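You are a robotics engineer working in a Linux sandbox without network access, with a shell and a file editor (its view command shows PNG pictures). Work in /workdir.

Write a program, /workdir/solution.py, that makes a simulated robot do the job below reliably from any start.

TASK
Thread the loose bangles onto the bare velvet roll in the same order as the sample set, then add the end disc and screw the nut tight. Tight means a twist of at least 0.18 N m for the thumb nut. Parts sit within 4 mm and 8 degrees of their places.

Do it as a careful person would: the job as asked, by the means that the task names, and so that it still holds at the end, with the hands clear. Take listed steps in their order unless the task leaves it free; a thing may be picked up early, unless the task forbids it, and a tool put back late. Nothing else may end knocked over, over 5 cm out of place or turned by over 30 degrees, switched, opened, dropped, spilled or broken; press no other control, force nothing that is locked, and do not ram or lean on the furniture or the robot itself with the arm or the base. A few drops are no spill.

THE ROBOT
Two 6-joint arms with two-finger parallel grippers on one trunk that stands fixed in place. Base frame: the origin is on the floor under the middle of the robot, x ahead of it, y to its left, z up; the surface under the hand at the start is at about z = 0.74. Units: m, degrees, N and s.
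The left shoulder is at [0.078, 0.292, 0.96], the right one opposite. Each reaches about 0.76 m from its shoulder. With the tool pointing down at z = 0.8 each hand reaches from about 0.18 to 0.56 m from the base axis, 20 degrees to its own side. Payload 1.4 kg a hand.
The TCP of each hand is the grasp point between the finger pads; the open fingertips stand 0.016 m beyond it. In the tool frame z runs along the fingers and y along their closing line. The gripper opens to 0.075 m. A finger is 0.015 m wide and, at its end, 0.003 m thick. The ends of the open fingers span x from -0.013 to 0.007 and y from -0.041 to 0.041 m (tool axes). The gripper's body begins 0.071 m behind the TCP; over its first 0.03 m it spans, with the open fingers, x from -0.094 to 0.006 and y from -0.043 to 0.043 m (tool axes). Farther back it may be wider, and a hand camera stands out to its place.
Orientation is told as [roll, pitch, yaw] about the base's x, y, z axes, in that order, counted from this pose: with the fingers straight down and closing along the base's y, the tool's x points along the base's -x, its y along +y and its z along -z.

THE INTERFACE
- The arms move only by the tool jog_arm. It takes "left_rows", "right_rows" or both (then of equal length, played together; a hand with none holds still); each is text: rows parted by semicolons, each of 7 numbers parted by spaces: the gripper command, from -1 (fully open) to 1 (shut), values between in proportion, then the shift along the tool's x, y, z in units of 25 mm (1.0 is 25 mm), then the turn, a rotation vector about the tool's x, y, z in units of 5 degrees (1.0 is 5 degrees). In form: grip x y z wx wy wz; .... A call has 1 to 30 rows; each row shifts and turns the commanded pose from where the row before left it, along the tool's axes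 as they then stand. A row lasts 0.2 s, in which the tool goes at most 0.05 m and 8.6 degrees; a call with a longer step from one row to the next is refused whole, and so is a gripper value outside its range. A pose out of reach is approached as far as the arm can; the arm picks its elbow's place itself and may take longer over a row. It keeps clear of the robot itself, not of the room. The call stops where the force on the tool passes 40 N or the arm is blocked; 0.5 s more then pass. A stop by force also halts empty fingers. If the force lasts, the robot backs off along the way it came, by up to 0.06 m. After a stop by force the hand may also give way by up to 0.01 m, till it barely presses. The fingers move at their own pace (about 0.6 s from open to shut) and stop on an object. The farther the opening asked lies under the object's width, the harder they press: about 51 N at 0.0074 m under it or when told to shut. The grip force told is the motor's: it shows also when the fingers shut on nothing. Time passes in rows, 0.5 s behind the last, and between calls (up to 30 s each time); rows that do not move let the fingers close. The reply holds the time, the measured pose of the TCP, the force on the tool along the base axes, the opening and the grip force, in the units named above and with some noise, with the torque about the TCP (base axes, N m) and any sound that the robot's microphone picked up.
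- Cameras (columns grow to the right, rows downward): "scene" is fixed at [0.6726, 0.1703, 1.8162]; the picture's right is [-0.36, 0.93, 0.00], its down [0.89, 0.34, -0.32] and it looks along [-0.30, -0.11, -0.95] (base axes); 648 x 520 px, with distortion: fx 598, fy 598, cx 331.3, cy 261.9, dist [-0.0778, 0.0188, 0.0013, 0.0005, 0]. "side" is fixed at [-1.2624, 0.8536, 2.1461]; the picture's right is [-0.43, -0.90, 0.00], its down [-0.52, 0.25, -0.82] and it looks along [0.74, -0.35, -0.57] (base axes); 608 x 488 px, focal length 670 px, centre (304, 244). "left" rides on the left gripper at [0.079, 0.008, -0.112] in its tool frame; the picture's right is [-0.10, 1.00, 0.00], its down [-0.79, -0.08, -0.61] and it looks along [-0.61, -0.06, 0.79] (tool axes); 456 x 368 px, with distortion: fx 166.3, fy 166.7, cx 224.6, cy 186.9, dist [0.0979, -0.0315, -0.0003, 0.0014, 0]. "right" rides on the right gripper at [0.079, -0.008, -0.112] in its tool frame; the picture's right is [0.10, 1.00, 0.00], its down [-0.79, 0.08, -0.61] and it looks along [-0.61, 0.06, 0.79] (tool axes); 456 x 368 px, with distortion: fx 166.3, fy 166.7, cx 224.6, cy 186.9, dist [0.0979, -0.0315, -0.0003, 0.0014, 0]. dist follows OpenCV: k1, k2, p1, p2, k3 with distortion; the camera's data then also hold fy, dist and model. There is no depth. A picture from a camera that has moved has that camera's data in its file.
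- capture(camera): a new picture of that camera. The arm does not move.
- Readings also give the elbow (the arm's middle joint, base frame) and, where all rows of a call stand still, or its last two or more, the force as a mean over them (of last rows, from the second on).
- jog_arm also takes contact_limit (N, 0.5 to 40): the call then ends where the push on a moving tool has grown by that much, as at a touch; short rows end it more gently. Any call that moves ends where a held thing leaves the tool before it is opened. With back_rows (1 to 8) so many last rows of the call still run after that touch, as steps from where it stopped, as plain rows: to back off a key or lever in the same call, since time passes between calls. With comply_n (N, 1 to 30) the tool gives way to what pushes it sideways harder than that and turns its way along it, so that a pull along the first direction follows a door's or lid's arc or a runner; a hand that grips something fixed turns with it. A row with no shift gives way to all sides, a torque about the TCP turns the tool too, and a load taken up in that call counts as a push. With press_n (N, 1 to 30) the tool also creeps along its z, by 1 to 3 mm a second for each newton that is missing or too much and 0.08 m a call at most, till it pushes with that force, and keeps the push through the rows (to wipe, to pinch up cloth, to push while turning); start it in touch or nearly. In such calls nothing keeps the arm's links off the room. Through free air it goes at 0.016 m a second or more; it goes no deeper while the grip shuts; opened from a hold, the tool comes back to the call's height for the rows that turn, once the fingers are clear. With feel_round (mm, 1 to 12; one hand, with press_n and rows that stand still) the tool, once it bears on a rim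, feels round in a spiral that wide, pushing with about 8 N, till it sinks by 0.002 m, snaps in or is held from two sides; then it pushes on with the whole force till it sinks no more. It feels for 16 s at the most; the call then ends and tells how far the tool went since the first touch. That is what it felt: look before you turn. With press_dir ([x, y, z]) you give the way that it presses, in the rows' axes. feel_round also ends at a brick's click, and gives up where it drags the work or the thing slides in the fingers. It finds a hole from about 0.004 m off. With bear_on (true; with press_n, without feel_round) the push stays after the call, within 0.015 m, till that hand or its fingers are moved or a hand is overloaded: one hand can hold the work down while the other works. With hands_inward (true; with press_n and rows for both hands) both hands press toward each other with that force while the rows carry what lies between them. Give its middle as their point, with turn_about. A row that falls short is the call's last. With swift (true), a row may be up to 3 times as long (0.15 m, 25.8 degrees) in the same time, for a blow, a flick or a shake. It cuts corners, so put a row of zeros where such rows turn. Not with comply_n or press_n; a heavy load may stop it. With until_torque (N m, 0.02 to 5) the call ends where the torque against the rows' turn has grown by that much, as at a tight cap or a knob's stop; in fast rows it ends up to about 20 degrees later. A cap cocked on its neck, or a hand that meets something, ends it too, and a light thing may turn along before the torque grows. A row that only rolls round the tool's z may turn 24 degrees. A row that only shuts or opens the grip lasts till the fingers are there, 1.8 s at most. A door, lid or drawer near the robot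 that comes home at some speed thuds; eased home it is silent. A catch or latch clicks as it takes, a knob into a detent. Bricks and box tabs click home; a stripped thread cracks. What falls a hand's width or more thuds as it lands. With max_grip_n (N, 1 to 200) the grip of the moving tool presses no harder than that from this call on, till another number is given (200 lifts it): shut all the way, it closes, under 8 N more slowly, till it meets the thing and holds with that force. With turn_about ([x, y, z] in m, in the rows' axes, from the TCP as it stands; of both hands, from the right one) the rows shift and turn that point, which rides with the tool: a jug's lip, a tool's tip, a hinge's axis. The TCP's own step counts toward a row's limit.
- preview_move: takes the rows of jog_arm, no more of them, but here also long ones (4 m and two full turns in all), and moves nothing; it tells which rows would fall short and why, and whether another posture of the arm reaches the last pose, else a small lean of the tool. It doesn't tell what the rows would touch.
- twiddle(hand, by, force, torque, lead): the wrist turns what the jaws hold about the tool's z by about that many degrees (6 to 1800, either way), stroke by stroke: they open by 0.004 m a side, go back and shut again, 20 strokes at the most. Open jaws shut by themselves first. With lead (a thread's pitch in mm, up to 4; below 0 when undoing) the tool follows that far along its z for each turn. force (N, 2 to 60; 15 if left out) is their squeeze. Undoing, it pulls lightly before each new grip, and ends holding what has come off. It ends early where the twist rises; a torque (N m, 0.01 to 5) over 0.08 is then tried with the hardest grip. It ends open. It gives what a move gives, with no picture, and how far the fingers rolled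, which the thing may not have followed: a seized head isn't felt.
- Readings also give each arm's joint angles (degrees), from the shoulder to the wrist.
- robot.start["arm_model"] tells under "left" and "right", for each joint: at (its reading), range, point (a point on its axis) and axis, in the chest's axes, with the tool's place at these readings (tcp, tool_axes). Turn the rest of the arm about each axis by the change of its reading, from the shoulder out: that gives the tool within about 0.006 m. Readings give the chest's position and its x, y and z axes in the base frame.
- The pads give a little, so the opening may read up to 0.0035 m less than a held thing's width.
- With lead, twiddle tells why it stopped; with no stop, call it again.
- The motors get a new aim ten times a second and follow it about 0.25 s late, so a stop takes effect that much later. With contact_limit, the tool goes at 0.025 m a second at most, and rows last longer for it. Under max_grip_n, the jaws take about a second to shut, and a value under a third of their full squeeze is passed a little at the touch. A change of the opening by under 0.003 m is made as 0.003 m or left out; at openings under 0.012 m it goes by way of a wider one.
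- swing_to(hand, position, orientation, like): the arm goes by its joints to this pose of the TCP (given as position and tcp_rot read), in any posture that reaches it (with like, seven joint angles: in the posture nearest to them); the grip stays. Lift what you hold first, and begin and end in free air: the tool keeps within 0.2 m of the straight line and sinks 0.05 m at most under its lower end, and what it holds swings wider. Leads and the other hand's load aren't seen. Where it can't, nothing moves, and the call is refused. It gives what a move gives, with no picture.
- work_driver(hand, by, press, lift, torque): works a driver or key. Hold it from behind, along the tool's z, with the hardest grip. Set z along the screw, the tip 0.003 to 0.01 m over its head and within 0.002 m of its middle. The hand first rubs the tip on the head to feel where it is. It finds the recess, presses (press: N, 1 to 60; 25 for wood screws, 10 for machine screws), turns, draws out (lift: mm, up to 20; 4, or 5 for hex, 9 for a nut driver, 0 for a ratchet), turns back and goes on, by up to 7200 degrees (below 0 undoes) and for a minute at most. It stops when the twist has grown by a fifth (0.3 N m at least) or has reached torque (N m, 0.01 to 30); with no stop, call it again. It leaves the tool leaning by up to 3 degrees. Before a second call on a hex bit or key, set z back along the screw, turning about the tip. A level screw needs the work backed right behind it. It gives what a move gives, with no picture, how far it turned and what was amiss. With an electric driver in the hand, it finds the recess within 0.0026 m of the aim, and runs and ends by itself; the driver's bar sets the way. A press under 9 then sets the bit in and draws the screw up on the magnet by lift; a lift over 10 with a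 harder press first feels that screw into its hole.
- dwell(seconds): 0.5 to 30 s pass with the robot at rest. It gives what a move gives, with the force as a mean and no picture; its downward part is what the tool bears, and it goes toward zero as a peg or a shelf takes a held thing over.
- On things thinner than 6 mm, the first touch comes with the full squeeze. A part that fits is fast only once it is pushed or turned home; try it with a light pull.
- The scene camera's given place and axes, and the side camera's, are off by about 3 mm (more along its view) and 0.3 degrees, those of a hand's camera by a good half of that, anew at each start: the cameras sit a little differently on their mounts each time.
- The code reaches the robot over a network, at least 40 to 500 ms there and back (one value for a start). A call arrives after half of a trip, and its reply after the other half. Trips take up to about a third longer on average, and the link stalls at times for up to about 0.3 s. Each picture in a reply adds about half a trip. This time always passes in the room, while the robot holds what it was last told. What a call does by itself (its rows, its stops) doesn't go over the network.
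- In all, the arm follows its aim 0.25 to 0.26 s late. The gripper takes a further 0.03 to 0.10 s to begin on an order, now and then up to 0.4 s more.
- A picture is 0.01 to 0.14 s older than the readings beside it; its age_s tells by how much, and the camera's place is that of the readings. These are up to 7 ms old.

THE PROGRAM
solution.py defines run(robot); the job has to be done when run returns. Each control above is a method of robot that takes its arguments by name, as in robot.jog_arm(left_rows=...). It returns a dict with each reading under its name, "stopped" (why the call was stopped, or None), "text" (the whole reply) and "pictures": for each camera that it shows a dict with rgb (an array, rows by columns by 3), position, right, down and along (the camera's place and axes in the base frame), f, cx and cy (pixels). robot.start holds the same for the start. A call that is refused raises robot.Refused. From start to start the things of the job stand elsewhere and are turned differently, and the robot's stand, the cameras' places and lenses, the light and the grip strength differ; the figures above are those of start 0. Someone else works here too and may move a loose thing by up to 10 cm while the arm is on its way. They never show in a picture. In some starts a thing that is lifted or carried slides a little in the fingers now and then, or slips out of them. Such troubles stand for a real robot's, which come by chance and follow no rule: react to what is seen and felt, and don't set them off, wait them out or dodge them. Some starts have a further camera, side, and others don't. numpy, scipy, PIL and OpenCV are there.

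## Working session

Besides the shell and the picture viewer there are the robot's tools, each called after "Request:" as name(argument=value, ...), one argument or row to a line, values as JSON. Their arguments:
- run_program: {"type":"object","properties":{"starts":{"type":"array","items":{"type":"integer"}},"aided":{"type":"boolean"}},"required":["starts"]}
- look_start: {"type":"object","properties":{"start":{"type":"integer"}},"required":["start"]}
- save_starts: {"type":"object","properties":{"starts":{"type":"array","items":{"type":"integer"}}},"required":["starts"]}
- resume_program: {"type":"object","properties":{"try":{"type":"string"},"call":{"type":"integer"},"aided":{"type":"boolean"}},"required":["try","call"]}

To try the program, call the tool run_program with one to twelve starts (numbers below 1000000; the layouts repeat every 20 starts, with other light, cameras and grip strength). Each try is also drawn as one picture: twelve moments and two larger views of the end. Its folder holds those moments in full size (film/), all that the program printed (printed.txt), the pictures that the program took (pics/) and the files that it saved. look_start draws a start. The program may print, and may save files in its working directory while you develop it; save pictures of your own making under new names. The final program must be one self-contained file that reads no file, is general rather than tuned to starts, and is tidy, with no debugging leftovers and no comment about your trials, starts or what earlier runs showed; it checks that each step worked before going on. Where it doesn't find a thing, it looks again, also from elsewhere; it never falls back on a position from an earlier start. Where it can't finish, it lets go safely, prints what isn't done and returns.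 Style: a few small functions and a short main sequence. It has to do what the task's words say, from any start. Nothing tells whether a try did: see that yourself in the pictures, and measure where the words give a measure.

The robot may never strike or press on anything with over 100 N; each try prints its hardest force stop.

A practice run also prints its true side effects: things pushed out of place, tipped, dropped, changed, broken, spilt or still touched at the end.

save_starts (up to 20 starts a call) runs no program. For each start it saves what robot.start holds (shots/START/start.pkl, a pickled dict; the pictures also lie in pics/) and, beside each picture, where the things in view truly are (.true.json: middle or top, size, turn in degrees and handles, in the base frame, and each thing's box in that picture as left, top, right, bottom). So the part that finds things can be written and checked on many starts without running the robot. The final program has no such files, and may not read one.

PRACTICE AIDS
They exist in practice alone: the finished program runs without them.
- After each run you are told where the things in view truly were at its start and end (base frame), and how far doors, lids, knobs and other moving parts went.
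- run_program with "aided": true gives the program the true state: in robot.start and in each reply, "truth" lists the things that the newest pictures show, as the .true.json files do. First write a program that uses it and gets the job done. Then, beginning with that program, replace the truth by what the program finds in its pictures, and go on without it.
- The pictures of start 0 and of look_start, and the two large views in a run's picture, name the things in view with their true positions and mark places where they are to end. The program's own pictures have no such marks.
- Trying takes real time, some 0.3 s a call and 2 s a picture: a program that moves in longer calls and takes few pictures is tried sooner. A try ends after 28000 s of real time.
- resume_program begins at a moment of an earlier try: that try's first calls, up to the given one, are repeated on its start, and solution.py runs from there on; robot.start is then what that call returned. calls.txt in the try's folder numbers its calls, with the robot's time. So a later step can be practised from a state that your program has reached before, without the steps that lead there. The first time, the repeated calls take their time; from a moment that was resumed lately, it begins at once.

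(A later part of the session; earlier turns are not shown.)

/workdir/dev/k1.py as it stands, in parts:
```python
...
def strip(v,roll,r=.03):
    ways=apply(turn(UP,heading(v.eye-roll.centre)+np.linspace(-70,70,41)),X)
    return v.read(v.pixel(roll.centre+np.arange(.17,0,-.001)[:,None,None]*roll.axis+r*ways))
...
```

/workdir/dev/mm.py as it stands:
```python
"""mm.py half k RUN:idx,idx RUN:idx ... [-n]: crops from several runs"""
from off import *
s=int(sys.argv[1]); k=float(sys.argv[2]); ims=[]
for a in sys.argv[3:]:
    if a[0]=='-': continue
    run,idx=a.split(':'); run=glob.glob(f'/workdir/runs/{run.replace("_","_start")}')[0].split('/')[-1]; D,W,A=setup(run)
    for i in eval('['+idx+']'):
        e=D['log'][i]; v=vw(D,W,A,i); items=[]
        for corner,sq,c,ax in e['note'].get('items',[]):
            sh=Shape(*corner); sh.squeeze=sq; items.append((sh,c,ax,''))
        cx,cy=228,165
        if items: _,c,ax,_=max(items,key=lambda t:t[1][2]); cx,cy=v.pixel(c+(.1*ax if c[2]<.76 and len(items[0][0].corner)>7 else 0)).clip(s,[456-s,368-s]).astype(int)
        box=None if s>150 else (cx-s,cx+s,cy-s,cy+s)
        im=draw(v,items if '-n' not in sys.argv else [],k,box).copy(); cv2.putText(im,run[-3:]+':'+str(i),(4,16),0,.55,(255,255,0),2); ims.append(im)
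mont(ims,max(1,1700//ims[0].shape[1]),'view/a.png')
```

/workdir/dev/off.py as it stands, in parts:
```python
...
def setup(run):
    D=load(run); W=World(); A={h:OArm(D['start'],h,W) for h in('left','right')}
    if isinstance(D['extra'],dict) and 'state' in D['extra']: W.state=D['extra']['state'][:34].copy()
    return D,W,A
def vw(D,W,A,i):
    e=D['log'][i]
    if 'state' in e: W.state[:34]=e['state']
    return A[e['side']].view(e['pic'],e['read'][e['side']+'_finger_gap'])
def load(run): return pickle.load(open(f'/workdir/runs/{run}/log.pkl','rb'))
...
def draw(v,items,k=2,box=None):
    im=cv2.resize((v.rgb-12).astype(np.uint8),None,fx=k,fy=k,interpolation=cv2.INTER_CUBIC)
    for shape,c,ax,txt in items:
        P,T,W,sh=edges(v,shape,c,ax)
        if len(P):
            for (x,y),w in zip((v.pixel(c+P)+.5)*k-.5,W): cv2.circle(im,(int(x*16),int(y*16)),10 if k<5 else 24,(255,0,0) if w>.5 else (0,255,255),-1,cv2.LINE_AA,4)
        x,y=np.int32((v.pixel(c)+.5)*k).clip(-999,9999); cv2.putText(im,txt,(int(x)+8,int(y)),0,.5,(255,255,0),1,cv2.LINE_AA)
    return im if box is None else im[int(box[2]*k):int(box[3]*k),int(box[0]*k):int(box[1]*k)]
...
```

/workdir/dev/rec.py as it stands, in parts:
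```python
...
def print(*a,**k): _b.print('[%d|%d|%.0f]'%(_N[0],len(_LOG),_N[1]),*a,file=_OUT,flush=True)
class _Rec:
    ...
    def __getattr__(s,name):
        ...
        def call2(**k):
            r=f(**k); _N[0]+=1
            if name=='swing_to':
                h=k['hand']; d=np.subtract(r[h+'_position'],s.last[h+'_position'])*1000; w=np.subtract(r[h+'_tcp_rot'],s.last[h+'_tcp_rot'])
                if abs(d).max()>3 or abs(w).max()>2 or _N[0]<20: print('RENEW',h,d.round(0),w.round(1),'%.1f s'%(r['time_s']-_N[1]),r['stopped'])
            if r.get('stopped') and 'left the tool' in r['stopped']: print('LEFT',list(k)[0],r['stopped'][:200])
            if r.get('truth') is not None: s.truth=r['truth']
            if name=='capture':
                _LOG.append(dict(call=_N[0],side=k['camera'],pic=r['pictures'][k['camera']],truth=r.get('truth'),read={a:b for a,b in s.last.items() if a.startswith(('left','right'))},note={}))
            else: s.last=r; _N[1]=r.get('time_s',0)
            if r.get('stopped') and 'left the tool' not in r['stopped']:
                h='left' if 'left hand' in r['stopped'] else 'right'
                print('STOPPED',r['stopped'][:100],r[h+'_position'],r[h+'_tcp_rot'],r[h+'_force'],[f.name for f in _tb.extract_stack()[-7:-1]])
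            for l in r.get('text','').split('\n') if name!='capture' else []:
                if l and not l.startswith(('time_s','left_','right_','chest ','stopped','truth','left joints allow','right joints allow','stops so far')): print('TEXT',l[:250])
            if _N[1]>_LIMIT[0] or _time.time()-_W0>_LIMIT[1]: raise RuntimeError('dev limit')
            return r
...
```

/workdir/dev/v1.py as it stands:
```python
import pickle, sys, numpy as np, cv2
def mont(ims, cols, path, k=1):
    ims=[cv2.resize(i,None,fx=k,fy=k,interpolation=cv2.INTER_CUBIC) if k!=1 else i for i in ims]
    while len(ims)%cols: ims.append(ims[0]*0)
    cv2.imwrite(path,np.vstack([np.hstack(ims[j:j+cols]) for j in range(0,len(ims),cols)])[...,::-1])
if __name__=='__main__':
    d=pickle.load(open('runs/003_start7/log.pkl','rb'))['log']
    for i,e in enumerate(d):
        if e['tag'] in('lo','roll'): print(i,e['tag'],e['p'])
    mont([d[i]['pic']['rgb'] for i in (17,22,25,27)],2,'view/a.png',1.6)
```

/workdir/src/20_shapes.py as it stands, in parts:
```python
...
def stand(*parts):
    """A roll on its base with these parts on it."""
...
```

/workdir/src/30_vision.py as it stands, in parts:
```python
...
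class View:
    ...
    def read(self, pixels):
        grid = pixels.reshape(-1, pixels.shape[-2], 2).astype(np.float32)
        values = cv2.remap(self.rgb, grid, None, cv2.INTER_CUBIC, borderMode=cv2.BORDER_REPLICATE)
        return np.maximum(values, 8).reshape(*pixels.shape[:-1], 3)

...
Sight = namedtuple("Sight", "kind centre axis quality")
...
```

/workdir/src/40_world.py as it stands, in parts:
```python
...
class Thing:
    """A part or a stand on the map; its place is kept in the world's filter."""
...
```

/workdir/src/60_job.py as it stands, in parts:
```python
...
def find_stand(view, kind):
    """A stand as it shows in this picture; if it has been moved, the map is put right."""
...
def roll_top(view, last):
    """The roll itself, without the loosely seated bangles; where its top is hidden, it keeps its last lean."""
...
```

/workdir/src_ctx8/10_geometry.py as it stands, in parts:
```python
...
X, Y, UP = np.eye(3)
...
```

View /workdir/view/a.png

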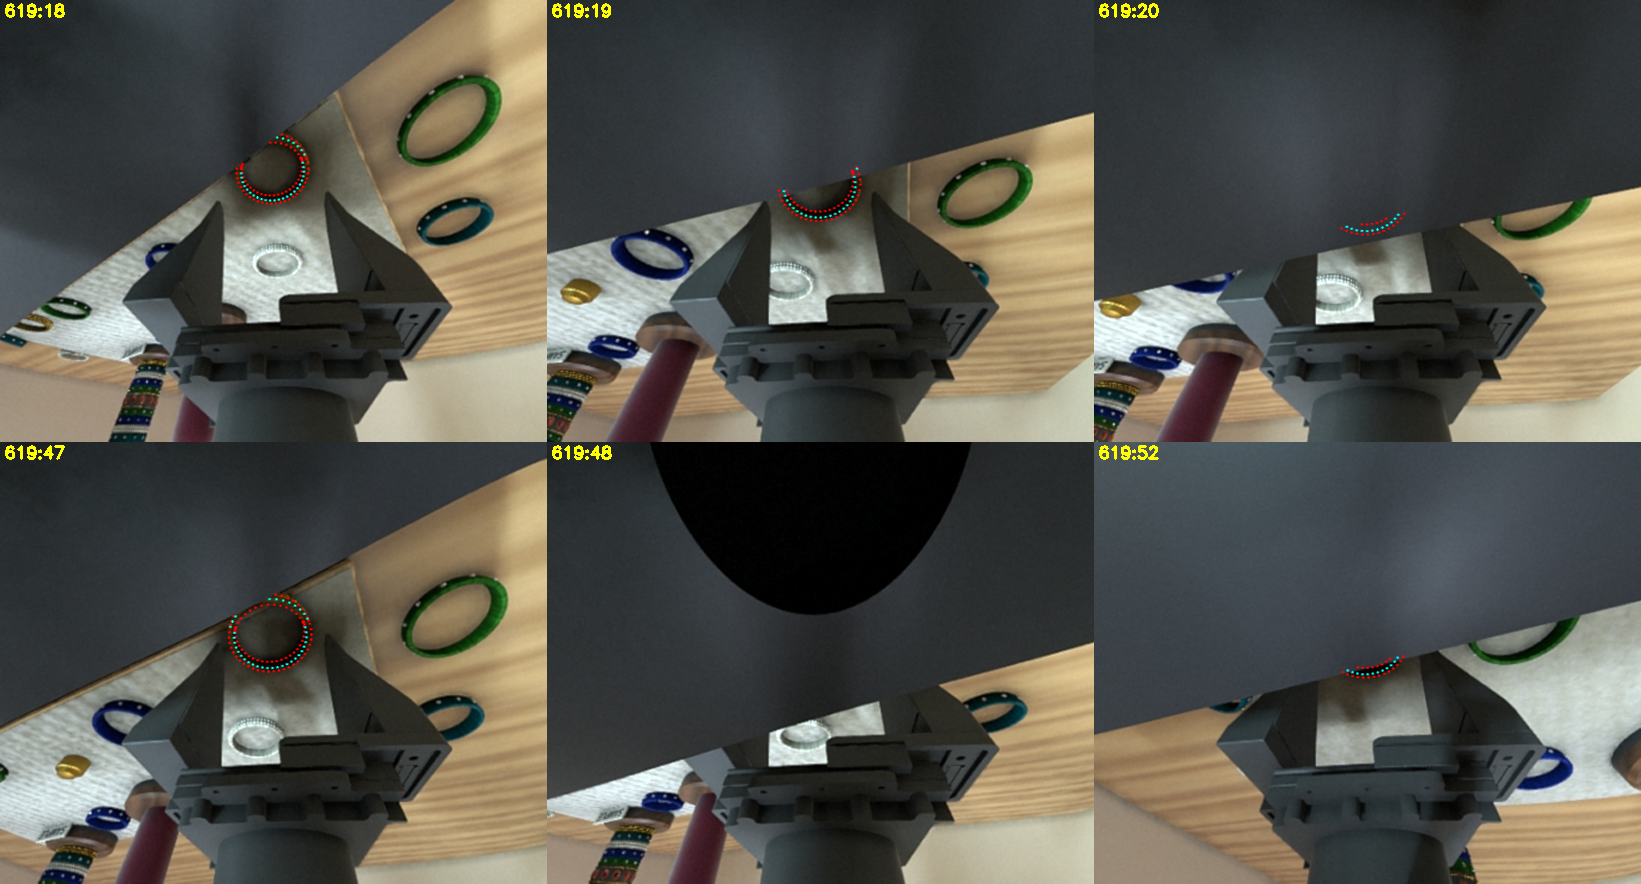

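```bash
cd /workdir; grep -v -e LEFT -e RENEW -e ' track ' -e inspect -e 'grip miss' runs/030_start340/out.txt | cut -c1-185 | sed -n '3,200p' | awk 'NR<26 || NR%3==0 || /trying|cap|tight|sunk/' | head -70
```

```text
[3|0|15] TEXT head pan, tilt: [7.5, 64.6]
[4|0|18] TEXT head pan, tilt: [7.5, 64.6]
[5|0|22] TEXT head pan, tilt: [7.5, 64.6]
[6|0|23] TEXT head pan, tilt: [7.5, 64.6]
[8|1|28] TEXT head pan, tilt: [7.5, 64.6]
[9|1|28] TEXT head pan, tilt: [7.5, 64.6]
[11|2|33] TEXT head pan, tilt: [7.5, 64.6]
[12|2|34] TEXT head pan, tilt: [7.5, 64.6]
[14|3|37] TEXT head pan, tilt: [7.5, 64.6]
[15|3|37] TEXT head pan, tilt: [7.5, 64.6]
[17|4|42] TEXT head pan, tilt: [7.5, 64.6]
[18|4|43] TEXT head pan, tilt: [7.5, 64.6]
[20|5|46] TEXT head pan, tilt: [7.5, 64.6]
[21|5|47] TEXT head pan, tilt: [7.5, 64.6]
[23|6|53] TEXT head pan, tilt: [7.5, 64.6]
[24|6|54] TEXT head pan, tilt: [7.5, 64.6]
[26|7|59] TEXT head pan, tilt: [7.5, 64.6]
[27|7|60] TEXT head pan, tilt: [7.5, 64.6]
[29|8|66] TEXT head pan, tilt: [7.5, 64.6]
[30|8|70] TEXT head pan, tilt: [7.5, 64.6]
[31|8|73] TEXT head pan, tilt: [7.5, 64.6]
[32|8|74] TEXT head pan, tilt: [7.5, 64.6]
[34|9|79] TEXT head pan, tilt: [7.5, 64.6]
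[35|9|80] TEXT head pan, tilt: [7.5, 64.6]
[37|10|84] TEXT head pan, tilt: [7.5, 64.6]
[40|11|88] TEXT head pan, tilt: [7.5, 64.6]
[44|12|95] TEXT head pan, tilt: [7.5, 64.6]
[49|14|104] TEXT head pan, tilt: [7.5, 64.6]
[53|15|111] TEXT head pan, tilt: [7.5, 64.6]
[55|16|147] TEXT head pan, tilt: [7.5, 64.6]
[58|16|157] TEXT head pan, tilt: [7.5, 64.6]
[62|17|167] TEXT head pan, tilt: [7.5, 64.6]
[68|20|173] TEXT head pan, tilt: [7.5, 64.6]
[71|21|176] held disc q0.71 in(+1.4 +1.1 +14.1) L16.7/-0 g57.6 T(+4.1 -2.8 -3.8) tilt 1
[74|21|185] TEXT head pan, tilt: [7.5, 64.6]
[76|21|192] TEXT head pan, tilt: [7.5, 64.6]
[80|23|195]   low (-1.9 -3.3 +70.5) TRUE(-4.5 -4.0 +73.0) 1/0 own-1.9 q0.72/0.82/0.00 q0.71 in(+1.6 +1.1 +13.4) L17.5/0 g57.6 
[84|25|200]   low (-2.0 +0.7 +40.5) TRUE(-2.1 +0.8 +41.0) 2/0 own+0.1 q0.69/0.82/0.59 q0.66 in(+1.6 +1.1 +13.3) L17.8/-0 g57.6 m2(-0.0 -0.6 +2.4)
[87|25|207] TEXT head pan, tilt: [7.5, 64.6]
[91|28|209] sunk disc 21.8 TRUE(+0.7 -0.8 +167.0) 1/0 g57.6
[94|29|212] cap disc q0.71/0.71 (+2.1 +0.2 +164.2) tilt 0 ([0.375, 0.024, 0.918], 0)
[96|29|222] TEXT head pan, tilt: [7.5, 64.6]
[99|29|229] TEXT head pan, tilt: [7.5, 64.6]
[104|31|238] TEXT head pan, tilt: [7.5, 64.6]
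[109|33|243] TEXT head pan, tilt: [7.5, 64.6]
[112|34|250] TEXT head pan, tilt: [7.5, 64.6]
[115|35|253]   low (-1.0 -5.9 +78.0) TRUE(-1.8 -7.0 +78.0) 1/0 own-1.0 q0.71/0.71/0.00 q0.76 in(-0.9 +1.3 +11.1) L16.6/-0 g27.4 
[118|36|258]   low (-1.5 +2.9 +42.5) TRUE(-1.3 +1.5 +43.0) 1/0 own-1.5 q0.69/0.69/0.00 q0.71 in(-0.3 +1.3 +10.3) L16.6/0 g27.4 m2(-0.5 +0.6 +1.6)
[121|36|264] TEXT head pan, tilt: [7.5, 64.6]
[124|37|269] TEXT head pan, tilt: [7.5, 64.6]
[127|38|273] TEXT head pan, tilt: [7.5, 64.6]
[128|39|273] sunk nut 4.3 TRUE(+2.1 -0.8 +190.0) 1/0 g27.4
[130|39|276] TEXT head pan, tilt: [7.5, 64.6]
[133|39|292] TEXT head pan, tilt: [7.5, 64.6]
[136|39|300] TEXT head pan, tilt: [7.5, 64.6]
[140|40|309] TEXT head pan, tilt: [7.5, 64.6]
[141|41|309] cap nut q0.68/0.66 (+2.9 -2.1 +188.9) tilt 0 ([0.376, 0.022, 0.941], 2)
[142|41|310] TEXT head pan, tilt: [7.5, 64.6]
[146|42|315] TEXT head pan, tilt: [7.5, 64.6]
[149|42|318] TEXT head pan, tilt: [7.5, 64.6]
[152|42|321] TEXT head pan, tilt: [7.5, 64.6]
[155|42|324] TEXT head pan, tilt: [7.5, 64.6]
[158|43|331] TEXT head pan, tilt: [7.5, 64.6]
[161|43|334] TEXT head pan, tilt: [7.5, 64.6]
[164|43|337] TEXT head pan, tilt: [7.5, 64.6]
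[167|43|340] TEXT head pan, tilt: [7.5, 64.6]
[169|43|345] TEXT head pan, tilt: [7.5, 64.6]
[173|44|350] TEXT head pan, tilt: [7.5, 64.6]
[176|44|353] TEXT head pan, tilt: [7.5, 64.6]
[179|44|356] TEXT head pan, tilt: [7.5, 64.6]
```

```bash
cd /workdir; for s in 343 350 355; do echo == $s; grep -E "strokes|cap|sunk|trying|Not" runs/030_start$s/out.txt | cut -c1-150; grep -E "stroke |tight" runs/030_start$s/out.txt | cut -c1-185 | tail -7; done; echo == 614; grep -v -e LEFT -e RENEW -e ' track ' -e inspect -e 'grip miss' runs/030_start614/out.txt | sed -n '/===== nut/,$p' | cut -c1-170 | head -24
```

```text
== 343
[123|33|314] sunk disc 22.0 TRUE(-1.3 -0.4 +167.0) 0/0 g57.8
[126|34|319] cap disc q0.69/0.68 (+2.1 -0.5 +164.2) tilt 1 ([0.527, -0.066, 0.918], 0)
[158|43|388] sunk nut 4.8 TRUE(+0.0 +0.0 +189.0) 0/0 g27.4
[168|45|410] cap nut q0.60/0.74 (+1.1 -2.4 +189.0) tilt 1 ([0.528, -0.065, 0.94], 0)
[168|45|410] strokes 10.18 right 9 28.0
[650|73|1370] the right arm stopped: it would meet the robot or leave its reach; trying again
[651|73|1371] Not finished: row 1 steps farther than a row can; nothing moved. On the roll: disc, nut; the nut is not tight.
    strokes.screw_down()
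[646|72|1364] tight after 6.1 turns
[647|73|1364] stroke q0.66 z0.933  -57 roll [0.526, -0.067]  -98/0
[651|73|1371] Not finished: row 1 steps farther than a row can; nothing moved. On the roll: disc, nut; the nut is not tight.
  File "solution.py", line 1506, in tighten
    tighten(arms)
  File "solution.py", line 1510, in tighten
    tight = free_hands(arms)
== 350
[124|35|287] sunk disc 20.9 TRUE(-0.4 -0.9 +167.0) 1/0 g56.3
[127|36|291] cap disc q0.64/0.71 (+2.2 +0.2 +164.9) tilt 1 ([0.525, -0.076, 0.918], 0)
[157|45|347] sunk nut 0.4 TRUE(+0.0 +0.0 +192.0) 1/0 g26.9
[168|47|370] cap nut q0.57/0.71 (+1.4 -3.7 +190.6) tilt 0 ([0.525, -0.075, 0.94], 0)
[168|47|370] strokes 10.54 right 10 32.0
[571|69|1132] stroke q0.65 z0.933  162 roll [0.527, -0.072]  -96/0 tw   2   3   4   2   2   6   4   6   6   3 | off -1.4 +3.6 -1.7 max 7.1 f +0.0 -0.7 6 max 2.9 rise 0.04
[585|70|1160] stroke q0.63 z0.933   52 roll [0.527, -0.072]  -97/0 tw   0   2   7   0   6  32 | off -0.6 +3.1 -4.6 max 4.7 f +1.2 -0.4 5 max 3.7 rise 0.30
[588|70|1170] tight after 5.7 turns
[589|71|1170] stroke q0.65 z0.933  -12 roll [0.527, -0.075] -101/0
[603|72|1192] stroke q0.64 z0.933  -12 roll [0.527, -0.075] -101/0 tw   1  37  34  12  23  29  35  25  25  20 | off -2.4 +4.7 -4.3 max 10.5 f +0.3 -0.9 5 max 2.9 rise 0.00
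[608|73|1205] stroke q0.65 z0.933  -12 roll [0.528, -0.073] -175/0
[610|73|1210] The set is threaded and the nut is tight.
== 355
[95|30|223] sunk disc 22.1 TRUE(+0.8 -0.6 +167.0) 2/0 g57.3
[98|31|227] cap disc q0.70/0.68 (+2.5 -0.2 +164.2) tilt 0 ([0.362, -0.081, 0.918], 0)
[131|40|290] sunk nut 2.9 TRUE(+0.0 +0.0 +190.0) 2/0 g27.0
[144|42|325] cap nut q0.69/0.53 (+3.3 +2.4 +191.3) tilt 1 ([0.361, -0.081, 0.94], 0)
[144|42|325] strokes 14.744 right 10 -0.0
[520|64|865] stroke q0.74 z0.934 -119 roll [0.359, -0.081]   94/0 tw   4   3   6   3   5   1   7   2   6   7 | off +3.5 +0.4 -2.0 max 5.0 f +0.9 -1.0 6 max 3.7 rise 0.06
[542|65|900] stroke q0.77 z0.934 -119 roll [0.359, -0.081]   94/0 tw   5   6   4   9   9   4   7  10  22  14 | off +4.4 +0.9 -2.7 max 7.3 f +0.7 -0.9 6 max 2.9 rise 0.16
[565|66|937] stroke q0.77 z0.933   40 roll [0.357, -0.082]   92/0 tw   6  30  13  -2  -3   4   5   5  -1   2 | off +12.3 +3.2 -4.6 max 20.2 f +1.1 +1.1 5 max 4.5 rise 0.24
[580|67|964] stroke q0.70 z0.933   38 roll [0.357, -0.082]   91/0 tw  -5  24  40 | off +5.4 -2.1 -0.2 max 10.4 f -1.3 +0.5 6 max 2.5 rise 0.36
[583|67|968] tight after 6.3 turns
[584|68|968] stroke q0.54 z0.933   38 roll [0.364, -0.085]   79/0
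[586|68|972] The set is threaded and the nut is tight.
== 614
[980|266|2188] ===== nut
[997|271|2229] held nut q0.67 in(-1.9 -0.1 +9.5) L24.0/-0 g27.2 T(-11.6 -2.5 -1.9) tilt 1
[1002|272|2242]   low (+4.8 +1.3 +75.6) TRUE(-3.6 +0.0 +78.0) 0/0 own+4.8 q0.51/0.51/0.00 q0.74 in(-2.0 +0.0 +9.7) L24.1/-0 g27.2 
[1005|273|2248]   low (-1.4 +2.3 +43.0) TRUE(-10.2 +1.0 +43.0) 1/0 own-1.4 q0.55/0.55/0.00 q0.75 in(-1.9 +0.0 +9.6) L24.1/-0 g27.2 m2(-1.6 +0.7 -0.9)
[1007|274|2251]   low (+0.1 +0.5 +33.3) TRUE(-9.2 -1.0 +32.0) 1/0 own+0.1 q0.52/0.52/0.00 q0.76 in(-1.8 +0.1 +9.4) L24.1/-0 g27.2 m1(+0.0 +0.3 -0.6)
[1009|275|2254] sunk nut 3.4 TRUE(-8.3 -1.6 +190.0) 1/0 g27.2
[1019|277|2278] cap nut q0.61/0.62 (-11.9 -7.6 +186.0) tilt 26 ([0.412, -0.065, 0.937], 23)
[1037|282|2317]   low (+4.5 +3.4 +75.9) TRUE(-2.5 +1.7 +77.0) 5/0 own+4.5 q0.56/0.56/0.00 q0.77 in(-1.1 +0.4 +13.4) L16.5/-0 g27.6 
[1040|283|2323]   low (-1.3 -0.6 +42.9) TRUE(-8.1 -3.0 +43.0) 5/0 own-1.3 q0.54/0.54/0.00 q0.78 in(-0.7 +0.3 +12.9) L16.4/-0 g27.6 m2(-1.4 -0.1 +0.6)
[1047|284|2339]   low (+0.9 +1.0 +37.0) TRUE(-7.8 -0.7 +33.0) 5/0 own+0.9 q0.46/0.46/0.00 q0.79 in(-1.1 +0.3 +13.5) L16.6/-0 g27.6 m6(-0.7 +0.0 +0.0)
[1049|285|2342]   low (+0.2 +0.2 +35.1) TRUE(-8.3 -1.6 +30.0) 5/0 own+0.2 q0.49/0.49/0.00 q0.80 in(-1.0 +0.3 +13.3) L16.5/-0 g27.6 m1(+0.1 +0.2 +0.8)
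[1051|286|2345] sunk nut 2.1 TRUE(-9.7 -1.8 +190.0) 3/0 g27.6
[1061|288|2367] cap nut q0.66/0.62 (-8.9 -11.6 +185.1) tilt 26 ([0.413, -0.067, 0.937], 23)
[1079|293|2405]   low (+6.0 +0.6 +73.8) TRUE(-4.2 -0.8 +76.0) 4/0 own+6.0 q0.51/0.51/0.00 q0.77 in(-1.4 +0.2 +10.2) L16.5/0 g27.0 
[1081|294|2408]   low (+0.2 +2.8 +45.0) TRUE(-9.7 +1.8 +44.0) 4/0 own+0.2 q0.51/0.51/0.00 q0.77 in(-1.3 +0.2 +10.0) L16.5/-0 g27.0 m1(-0.6 +1.0 +0.0)
[1088|295|2424]   low (+0.0 +0.1 +34.5) TRUE(-10.6 -1.2 +32.0) 4/0 own+0.0 q0.53/0.53/0.00 q0.77 in(-1.4 +0.2 +10.3) L16.5/-0 g27.0 m6(-0.5 +0.0 -0.2)
[1090|296|2427] sunk nut 2.5 TRUE(-11.1 -2.1 +191.0) 4/0 g27.0
[1100|298|2449] cap nut q0.62/0.43 (-11.4 -10.2 +186.9) tilt 25 ([0.411, -0.069, 0.936], 21)
[1151|314|2570] map nut(0.58,0.09)
[1152|314|2606] Traceback (most recent call last):
  File "solution.py", line 1676, in run
    try: _run(rec)
         ~~~~^^^^^
  File "solution.py", line 1542, in run
```

```bash
cd /workdir; sed -i "s/'stops so far'))/'stops so far','head pan'))/" dev/rec.py; rm -f view/*.png; python3 dev/mm.py 110 2.4 030_614:271,272,273,274,276,263; grep -v -e LEFT -e RENEW -e ' track ' -e inspect -e 'grip miss' runs/030_start614/out.txt | sed -n '/===== disc/,/===== nut/p' | cut -c1-170;  grep -E "strokes|cap|trying|Not|STOP|stand " runs/030_start340/out.txt | cut -c1-150; grep -E "stroke |tight|dry" runs/030_start340/out.txt | cut -c1-165 | awk 'NR<7||NR%4==0' | head -20; grep -E "stroke |tight" runs/030_start340/out.txt | cut -c1-165 | tail -6
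```

```text
[935|251|2093] ===== disc
[952|256|2134] held disc q0.74 in(-0.3 -1.0 +14.6) L24.6/-0 g57.2 T(-6.6 -2.9 -4.9) tilt 1
[956|256|2146] watch 8.601 -45.704 34.182 0.16
[961|258|2155]   low (-3.1 -0.8 +64.7) TRUE(-5.6 -1.4 +69.0) 1/0 own-3.1 q0.49/0.74/0.00 q0.73 in(+0.8 -0.8 +12.6) L25.9/0 g57.2 
[965|260|2162]   low (-3.5 +1.2 +39.2) TRUE(-3.5 +0.7 +41.0) 1/0 own-1.2 q0.45/0.72/0.69 q0.70 in(+0.6 -0.8 +12.9) L26.0/0 g57.2 m2(-1.4 +0.3 -0.1)
[969|262|2169]   low (+0.1 -0.8 +28.4) TRUE(+0.7 -0.7 +29.0) 1/0 own+2.0 q0.39/0.67/0.69 q0.69 in(+0.8 -0.8 +12.7) L25.8/0 g57.2 m2(+0.1 -0.4 -0.0)
[975|264|2180]   low (+0.5 +0.2 +25.1) TRUE(+0.7 -0.7 +27.0) 1/0 own+2.0 q0.38/0.65/0.63 q0.67 in(+0.8 -0.8 +12.8) L25.4/0 g57.2 m4(-0.0 -0.3 -2.6)
[977|265|2183] sunk disc 20.8 TRUE(+0.7 -0.7 +167.0) 0/0 g57.0
[980|266|2188] cap disc q0.66/0.76 (+1.2 -0.5 +163.8) tilt 1 ([0.423, -0.058, 0.918], 0)
[980|266|2188] ===== nut
[94|29|212] cap disc q0.71/0.71 (+2.1 +0.2 +164.2) tilt 0 ([0.375, 0.024, 0.918], 0)
[141|41|309] cap nut q0.68/0.66 (+2.9 -2.1 +188.9) tilt 0 ([0.376, 0.022, 0.941], 2)
[141|41|309] strokes 13.341 right 10 8.0
[492|65|811] cap nut q0.67/0.60 (+1.8 -0.2 +191.2) tilt 0 ([0.373, 0.028, 0.933], 0)
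[543|71|916] cap nut q0.66/0.56 (+2.0 -0.1 +186.8) tilt 0 ([0.373, 0.029, 0.933], 0)
[593|77|1019] cap nut q0.67/0.56 (+5.8 -0.3 +184.0) tilt 26 ([0.375, 0.031, 0.933], 0)
[614|82|1067] stand right roll q0.67 (-9.1 -14.6 +9.1) [0.361, 0.013, 0.845]
[621|83|1081] the roll is not under the nut part; trying again
[626|83|1094] STOPPED stopped in row 5 (right hand): the arm was blocked (hand on something outside); the commanded pose i [0.2833, 0.1103, 0.9488] [-
[640|84|1128] stand right roll q0.29 (-7.2 -108.7 +17.7) [0.209, -0.048, 0.841]
[640|84|1128] Not finished: the roll does not show. On the roll: disc; the nut is not tight.
[155|42|324] stroke q0.67 z0.941  -66 roll [0.375, 0.025]  -90/0 tw   1   1   1   4   3   5   4   5   2   2 | off -2.9 +1.4 -4.7 max 4.7 f -1.0 -0.8 -0 max 4.7 
[168|43|341] stroke q0.62 z0.941  -66 roll [0.375, 0.025]  -90/0 tw   0   3   2   0   1   4   3   0   2   2 | off +0.1 +1.0 -3.7 max 2.8 f -0.1 -0.0 -0 max 3.7 
[181|44|358] stroke q0.63 z0.941  -66 roll [0.375, 0.025]  -90/0 tw  -1   2   4  -1  -1   0   1  -1   0   4 | off -0.3 -0.3 +1.3 max 2.3 f -0.7 -0.8 -1 max 4.7 
[197|45|381] stroke q0.62 z0.941  -66 roll [0.375, 0.025]  -90/0 tw  -1   0   1   1  -2   1   7   5   3   0 | off +2.5 -0.2 -2.0 max 4.4 f +0.2 +0.2 7 max 6.9 rise 0
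[214|46|403] stroke q0.61 z0.941  -66 roll [0.375, 0.025]  -90/0 tw   2   9   4   5   3   4   5  12  -3   6 | off +1.4 -0.9 -0.1 max 2.1 f -0.1 -0.1 7 max 5.0 rise 0
[234|47|433] stroke q0.66 z0.938   89 roll [0.375, 0.026]  -90/0 tw   1   4   8   7   4   3   7   7   1   2 | off +2.8 +0.3 -2.7 max 4.0 f +0.9 +0.7 7 max 4.8 rise 0
[268|49|479] stroke q0.64 z0.938  -17 roll [0.375, 0.026]  -90/0 tw   3   0   8   5   5   2   2   6   5   2 | off +2.6 -0.2 -1.4 max 3.6 f +1.2 +1.4 8 max 7.3 rise 0
[336|53|571] stroke q0.66 z0.936  163 roll [0.374, 0.026]  -91/0 tw   2   4   7   4   6   5   6   1   7   5 | off +2.6 -0.5 -2.8 max 3.7 f +1.1 +0.9 6 max 3.8 rise 0
[408|57|674] stroke q0.69 z0.935 -162 roll [0.374, 0.026]  -91/0 tw  -2   7   1   6   7   7   3  -2   2   5 | off +3.7 +0.7 -2.3 max 5.4 f +0.2 -0.5 5 max 5.1 rise 0
[458|60|746] tight after 4.5 turns
[507|66|848] stroke q0.64 z0.933   41 roll [0.373, 0.028] -126/0 tw  13  28  23 | off +0.8 +0.6 -3.8 max 2.1 f -0.3 -0.1 8 max 1.9 rise 0.23
[530|69|880] stroke q0.71 z0.933   37 roll [0.373, 0.029] -129/0
[576|74|976] stroke q0.70 z0.933   35 roll [0.372, 0.03] -131/0 tw  10  31  11  36  28  29  42  26  20  25 | off +2.9 -0.1 -4.7 max 6.7 f +0.3 +0.2 7 max 5.1 rise 0.
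[558|72|953] stroke q0.63 z0.933   37 roll [0.373, 0.029] -129/0 tw  16  30 | off +0.6 +1.9 -4.6 max 2.7 f -0.7 -0.0 8 max 2.8 rise 0.25
[561|72|957] tight after 4.5 turns
[562|73|957] stroke q0.70 z0.933   37 roll [0.372, 0.03] -131/0
[576|74|976] stroke q0.70 z0.933   35 roll [0.372, 0.03] -131/0 tw  10  31  11  36  28  29  42  26  20  25 | off +2.9 -0.1 -4.7 max 6.7 f +0.3 +0.2 7 max 5.1 rise 0.
[580|75|983] stroke q0.72 z0.933   -8 roll [0.375, 0.031] -164/0
[640|84|1128] Not finished: the roll does not show. On the roll: disc; the nut is not tight.
```

View /workdir/view/a.png

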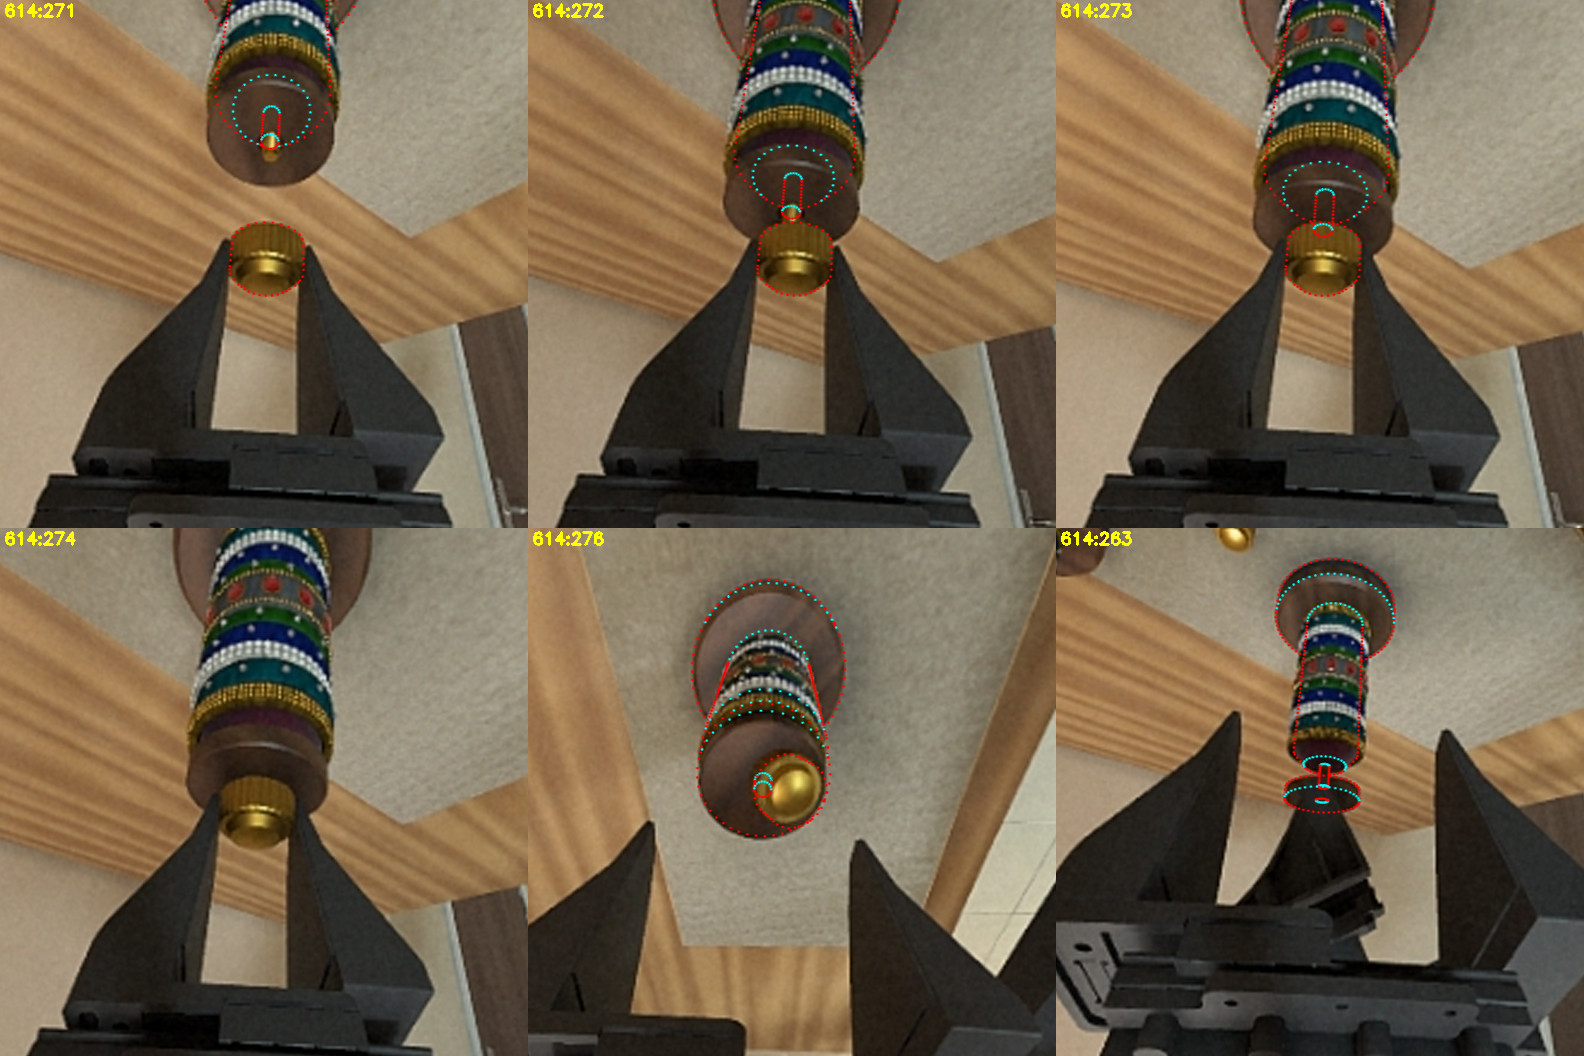

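```bash
cd /workdir; grep -v "head pan" runs/030_start343/out.txt | sed -n '/tight after/,$p' | cut -c1-260 | head -12; tail -8 runs/030_start343/calls.txt | cut -c1-420; python3 - <<'E'
import pickle,numpy as np
D=pickle.load(open('runs/030_start343/log.pkl','rb')); e=D['log'][-1]; print({k:v for k,v in e['read'].items() if k.startswith('right') and ('joint' in k or 'pos' in k or 'rot' in k)}); m=D['start']['arm_model']['right']; print(m['range'],m['at'])
E
```

```text
[646|72|1364] tight after 6.1 turns
[647|73|1364] stroke q0.66 z0.933  -57 roll [0.526, -0.067]  -98/0
[649|73|1369] TEXT right hand out of reach, approached as far as the arm can: row 10 (row 10: joint 4 at its end (1 is at the shoulder); short by 0.004 m and 0.0 degrees)
[650|73|1370] the right arm stopped: it would meet the robot or leave its reach; trying again
[651|73|1371] REFUSED jog_arm row 1 steps farther than a row can; nothing moved
[651|73|1371] Not finished: row 1 steps farther than a row can; nothing moved. On the roll: disc, nut; the nut is not tight.
[652|73|1373] REFUSED jog_arm row 1 steps farther than a row can; nothing moved
[652|73|1373] Traceback (most recent call last):
  File "solution.py", line 1506, in tighten
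    strokes.screw_down()
    ~~~~~~~~~~~~~~~~~~^^
  File "solution.py", line 1493, in screw_down
645 1359.0 s jog_arm
646 1364.3 s jog_arm
647 1364.6 s capture
648 1366.2 s jog_arm
649 1369.0 s jog_arm
650 1370.1 s swing_to
651 1371.3 s jog_arm
652 1372.8 s jog_arm
{'right_position': [0.5322, -0.0699, 0.9712], 'right_tcp_rot': [-5.1, -28.7, 81.8], 'right_joint angles': [23.0, 51.5, 0.0, 33.1, 75.0, 68.7, -53.6], "right joints allow a turn about the tool's z of": [10.0, -60.0]}
[[-148.0, 173.0], [-88.0, 118.0], [0.0, 0.0], [2.0, 175.0], [-88.0, 88.0], [2.0, 178.0], [-118.0, 118.0]] [-32.9, 4.93, 0.0, 91.01, 83.56, 90.88, -32.75]
```

```bash
cd /workdir; cat > dev/n1.py <<'E'
from off import *
exec(open('/workdir/src/60_job.py').read())
def dbg(*a): pass
D,W,A=setup('030_start614'); ims=[]
def prep(i):
    e=D['log'][i]; W.stands={}; W.stack=e['stack']; W.state=W.state[:34]; W.cover=W.cover[:34,:34]
    for k,p in e['stands'].items(): W.stands[k]=Thing(W,Sight(k,p,UP,1)); W.state[W.stands[k].slot]=p
    return e,vw(D,W,A,i)
for i in (256,258,271,272,281,292):
    e,v=prep(i); s=find_stand(v,'roll'); v2=prep(i)[1]; r=roll_top(v2,None)
    print(i,e['stands']['roll'],'find',((s.centre-e['stands']['roll'])*1000).round(1),(s.axis*161).round(1),round(s.quality,2),'top',((r.centre-e['stands']['roll'])*1000).round(1),(r.axis*161).round(1),round(r.quality,2))
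    ims.append(draw(v,[(stand(*W.stack),s.centre,s.axis,'')],2.2,(150,300,0,230)))
    if i>260: ims.append(draw(v2,[(stand('disc'),r.centre,r.axis,'')],2.2,(150,300,0,230)))
mont(ims,5,'view/a.png')
E
rm -f view/*.png; python3 dev/n1.py
```

```text
256 [ 0.4121 -0.0607  0.751 ] find [ 1.  -0.2  2.9] [  1.4   1.6 161. ] 0.64 top [ 0.8 -0.1  2.3] [  1.2   1.7 161. ] 0.49
258 [ 0.4121 -0.0607  0.751 ] find [ 0.1 -0.8  0.9] [  1.    2.4 161. ] 0.61 top [-0.2 -0.6  1.1] [  1.6   1.4 161. ] 0.44
271 [ 0.4121 -0.0607  0.751 ] find [ 1.8  1.8 -0.8] [ -3.1  -4.  160.9] 0.61 top [1.1 1.1 0.2] [ -5.6  -6.  160.8] 0.51
272 [ 0.4121 -0.0607  0.751 ] find [ 2.4 -0.1 -1.8] [ -2.3  -3.1 161. ] 0.6 top [ 2.6 -0.1 -1.2] [ -6.7  -6.8 160.7] 0.53
281 [ 0.4121 -0.0607  0.751 ] find [ 3.   1.  -2.6] [ -4.6  -4.9 160.9] 0.56 top [ 2.7  0.7 -0.4] [ -5.1  -5.8 160.8] 0.56
292 [ 0.4121 -0.0607  0.751 ] find [ 2.6  2.4 -2.3] [ -4.7  -4.9 160.9] 0.56 top [2.2 2.  0.6] [ -7.1  -6.8 160.7] 0.51
```

View /workdir/view/a.png

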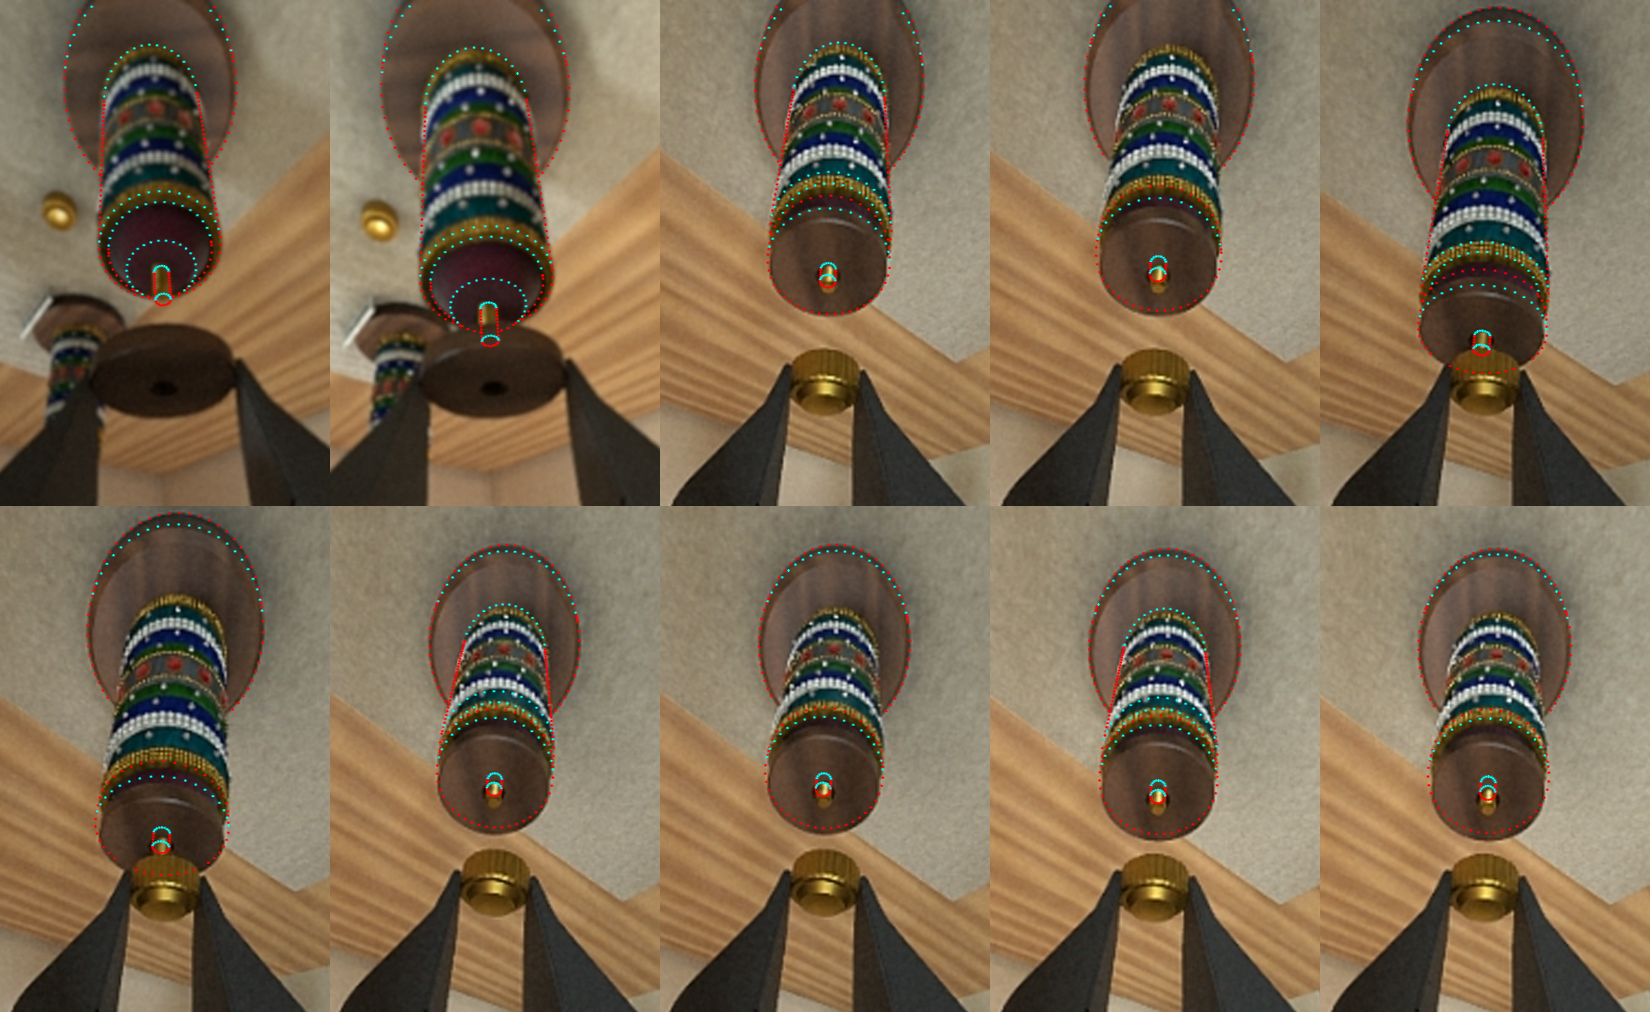

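```bash
cd /workdir; cat > dev/mv.py <<'E'
"""when did the roll move?"""
import pickle,sys,glob,re,numpy as np
for d in sorted(sum([glob.glob('runs/%s*'%a) for a in sys.argv[1:]],[])):
    D=pickle.load(open(d+'/log.pkl','rb')); L=[l for l in open(d+'/out.txt') if l[0]=='[' and 'LEFT' not in l and 'head pan' not in l]; last=None
    for i,e in enumerate(D['log']):
        T=[t for t in e['truth'] or [] if 'bare' in t['name']]
        if not T: continue
        c=np.array(T[0]['centre'])
        if last is not None and np.linalg.norm(c-last[1])>.008:
            ls=[l.strip()[:int(110)] for l in L if last[0]<int(l.split('|')[1])<=i+1 or int(l.split('|')[1])==last[0]+1]
            print(d[5:],'pic',last[0],'->',i,((c-last[1])*1000).round(0),'tilt',T[0]['tilt']); [print('     ',l) for l in ls[-3:]]
        last=(i,c)
E
python3 dev/mv.py 030_start6 | cut -c1-135 | head -70
```

```text
030_start601 pic 97 -> 98 [-22.  15.   8.] tilt 1
      [435|98|1204] grip miss (-0.6 +0.6 -0.8)
      [440|99|1211] cond gold 0 (+0.0 +0.0 +0.0)
      [443|99|1220] watch 8.62 -34.377 46.307 0.158
030_start601 pic 98 -> 99 [ 11. -18.  -8.] tilt 0
      [440|99|1211] cond gold 0 (+0.0 +0.0 +0.0)
      [443|99|1220] watch 8.62 -34.377 46.307 0.158
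      [448|100|1231] stand left roll q0.76 (-11.9 -2.4 +0.8) [0.386, 0.061, 0.841]
030_start601 pic 233 -> 234 [-27.  21.   1.] tilt 1
      [996|235|2450] cond green 4 (+0.0 +0.0 +0.0)
      [1000|235|2461] watch 8.651 -35.585 47.122 0.159
      [1002|235|2468] RENEW right [-4.  4. -0.] [ 0.2 -0.1  0.3] 1.1 s None
030_start601 pic 234 -> 235 [ 15. -24.  -1.] tilt 0
      [1004|236|2471] held green q0.25 in(-2.3 +2.3 +7.4) L26.5/4 g58.5 T(+37.7 -23.3 +52.5) tilt 13
      [1004|236|2471] the green part is not in the fingers; trying again
      [1004|236|2471] set down green left [ 0.359 -0.069  0.756] 12.91
030_start604 pic 61 -> 62 [-25.  18.   0.] tilt 0
      [281|62|692] grip miss (+0.7 -1.5 -0.1)
      [286|63|698] cond gold 0 (+0.0 +0.0 +0.0)
      [290|63|707] watch 8.666 -36.52 51.132 0.161
030_start604 pic 62 -> 63 [-26.  18.   5.] tilt 6
      [295|64|718] held gold q0.24 in(-3.8 -0.2 +11.9) L24.7/5 g57.5 T(+21.1 -19.9 +56.5) tilt 16
      [295|64|718] the gold part is not in the fingers; trying again
      [295|64|718] set down gold left [ 0.246 -0.134  0.756] 12.365
030_start604 pic 91 -> 92 [-19.  14.   5.] tilt 3
      [436|92|1043] grip miss (+0.1 +0.6 -0.9)
      [441|93|1049] cond gold 0 (+0.0 +0.0 +0.0)
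      [444|93|1057] watch 8.649 -36.024 58.775 0.162
030_start604 pic 92 -> 93 [12. -9. -5.] tilt 6
      [441|93|1049] cond gold 0 (+0.0 +0.0 +0.0)
      [444|93|1057] watch 8.649 -36.024 58.775 0.162
      [450|94|1068] stand left roll q0.77 (-8.9 +5.3 +7.7) [0.318, 0.115, 0.846]
030_start604 pic 249 -> 250 [11. -9. -5.] tilt 0
      [1081|251|2465] cond green 4 (+0.0 +0.0 +0.0)
      [1085|251|2474] watch 8.645 -35.121 60.189 0.161
      [1088|251|2482] RENEW right [-4.  3. -0.] [0.2 0.  0.2] 0.9 s None
030_start607 pic 84 -> 85 [ 0.  0. 15.] tilt 0
      [354|85|812] grip miss (+0.8 -1.4 +1.0)
      [359|86|819] cond teal 1 (+0.0 +0.0 +0.0)
      [363|86|832] watch 8.48 16.908 -67.064 0.161
030_start607 pic 85 -> 86 [  1.  -3. -15.] tilt 0
      [368|87|844] held teal q0.30 in(+1.5 +0.3 +14.2) L46.7/-0 g58.3 T(-1.3 -5.0 +35.1) tilt 26
      [368|87|844] the teal part is not in the fingers; trying again
      [369|87|846] set down teal right [0.376 0.027 0.757] 32.371
030_start607 pic 168 -> 169 [-1. -1. 10.] tilt 1
      [730|169|1586] grip miss (+1.1 +0.6 -1.0)
      [735|170|1594] cond pearl 2 (+0.0 +0.0 +0.0)
      [739|170|1605] watch 8.477 16.513 -67.183 0.161
030_start607 pic 169 -> 170 [  5.  -2. -10.] tilt 0
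      [735|170|1594] cond pearl 2 (+0.0 +0.0 +0.0)
      [739|170|1605] watch 8.477 16.513 -67.183 0.161
030_start607 pic 199 -> 200 [-9. -3.  0.] tilt 0
      [892|200|1920] track right pearl [ 0.503 -0.174  0.898] tilt 31 pearl q0.66 d (-0.7 -0.6 +1.0) tilt 30 T(+0.1 
      [892|200|1920] grip miss (+0.2 +0.2 -1.9)
      [897|201|1927] set down pearl right [0.436 0.131 0.758] 36.0
030_start608 pic 91 -> 92 [-26.  14.   0.] tilt 0
      [376|93|799] cond pearl 2 (+0.0 +0.0 +0.0)
      [380|93|808] watch 8.638 -17.912 52.328 0.14
      [383|93|817] RENEW right [-4.  4.  0.] [ 0.1 -0.2  0.3] 1.0 s None
030_start608 pic 254 -> 255 [ 1.  3. 20.] tilt 1
      [1152|255|2431] grip miss (+0.3 +1.2 -0.1)
      [1157|256|2437] cond ruby 5 (+0.0 +0.0 +0.0)
      [1160|256|2445] watch 8.58 -17.557 66.198 0.16
030_start608 pic 255 -> 256 [-10.   3. -20.] tilt 0
      [1165|257|2455] the ruby part is not in the fingers; trying again
      [1165|257|2455] set down ruby left [0.393 0.029 0.763] 15.137
      [1169|257|2470] RENEW left [ 3. -3.  8.] [-0.2 -1.3  0. ] 1.0 s None
030_start613 pic 57 -> 58 [-3. -6. 14.] tilt 2
      [251|59|565] cond gold 0 (+0.0 +0.0 +0.0)
      [255|59|575] watch 8.592 30.593 -56.386 0.161
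```

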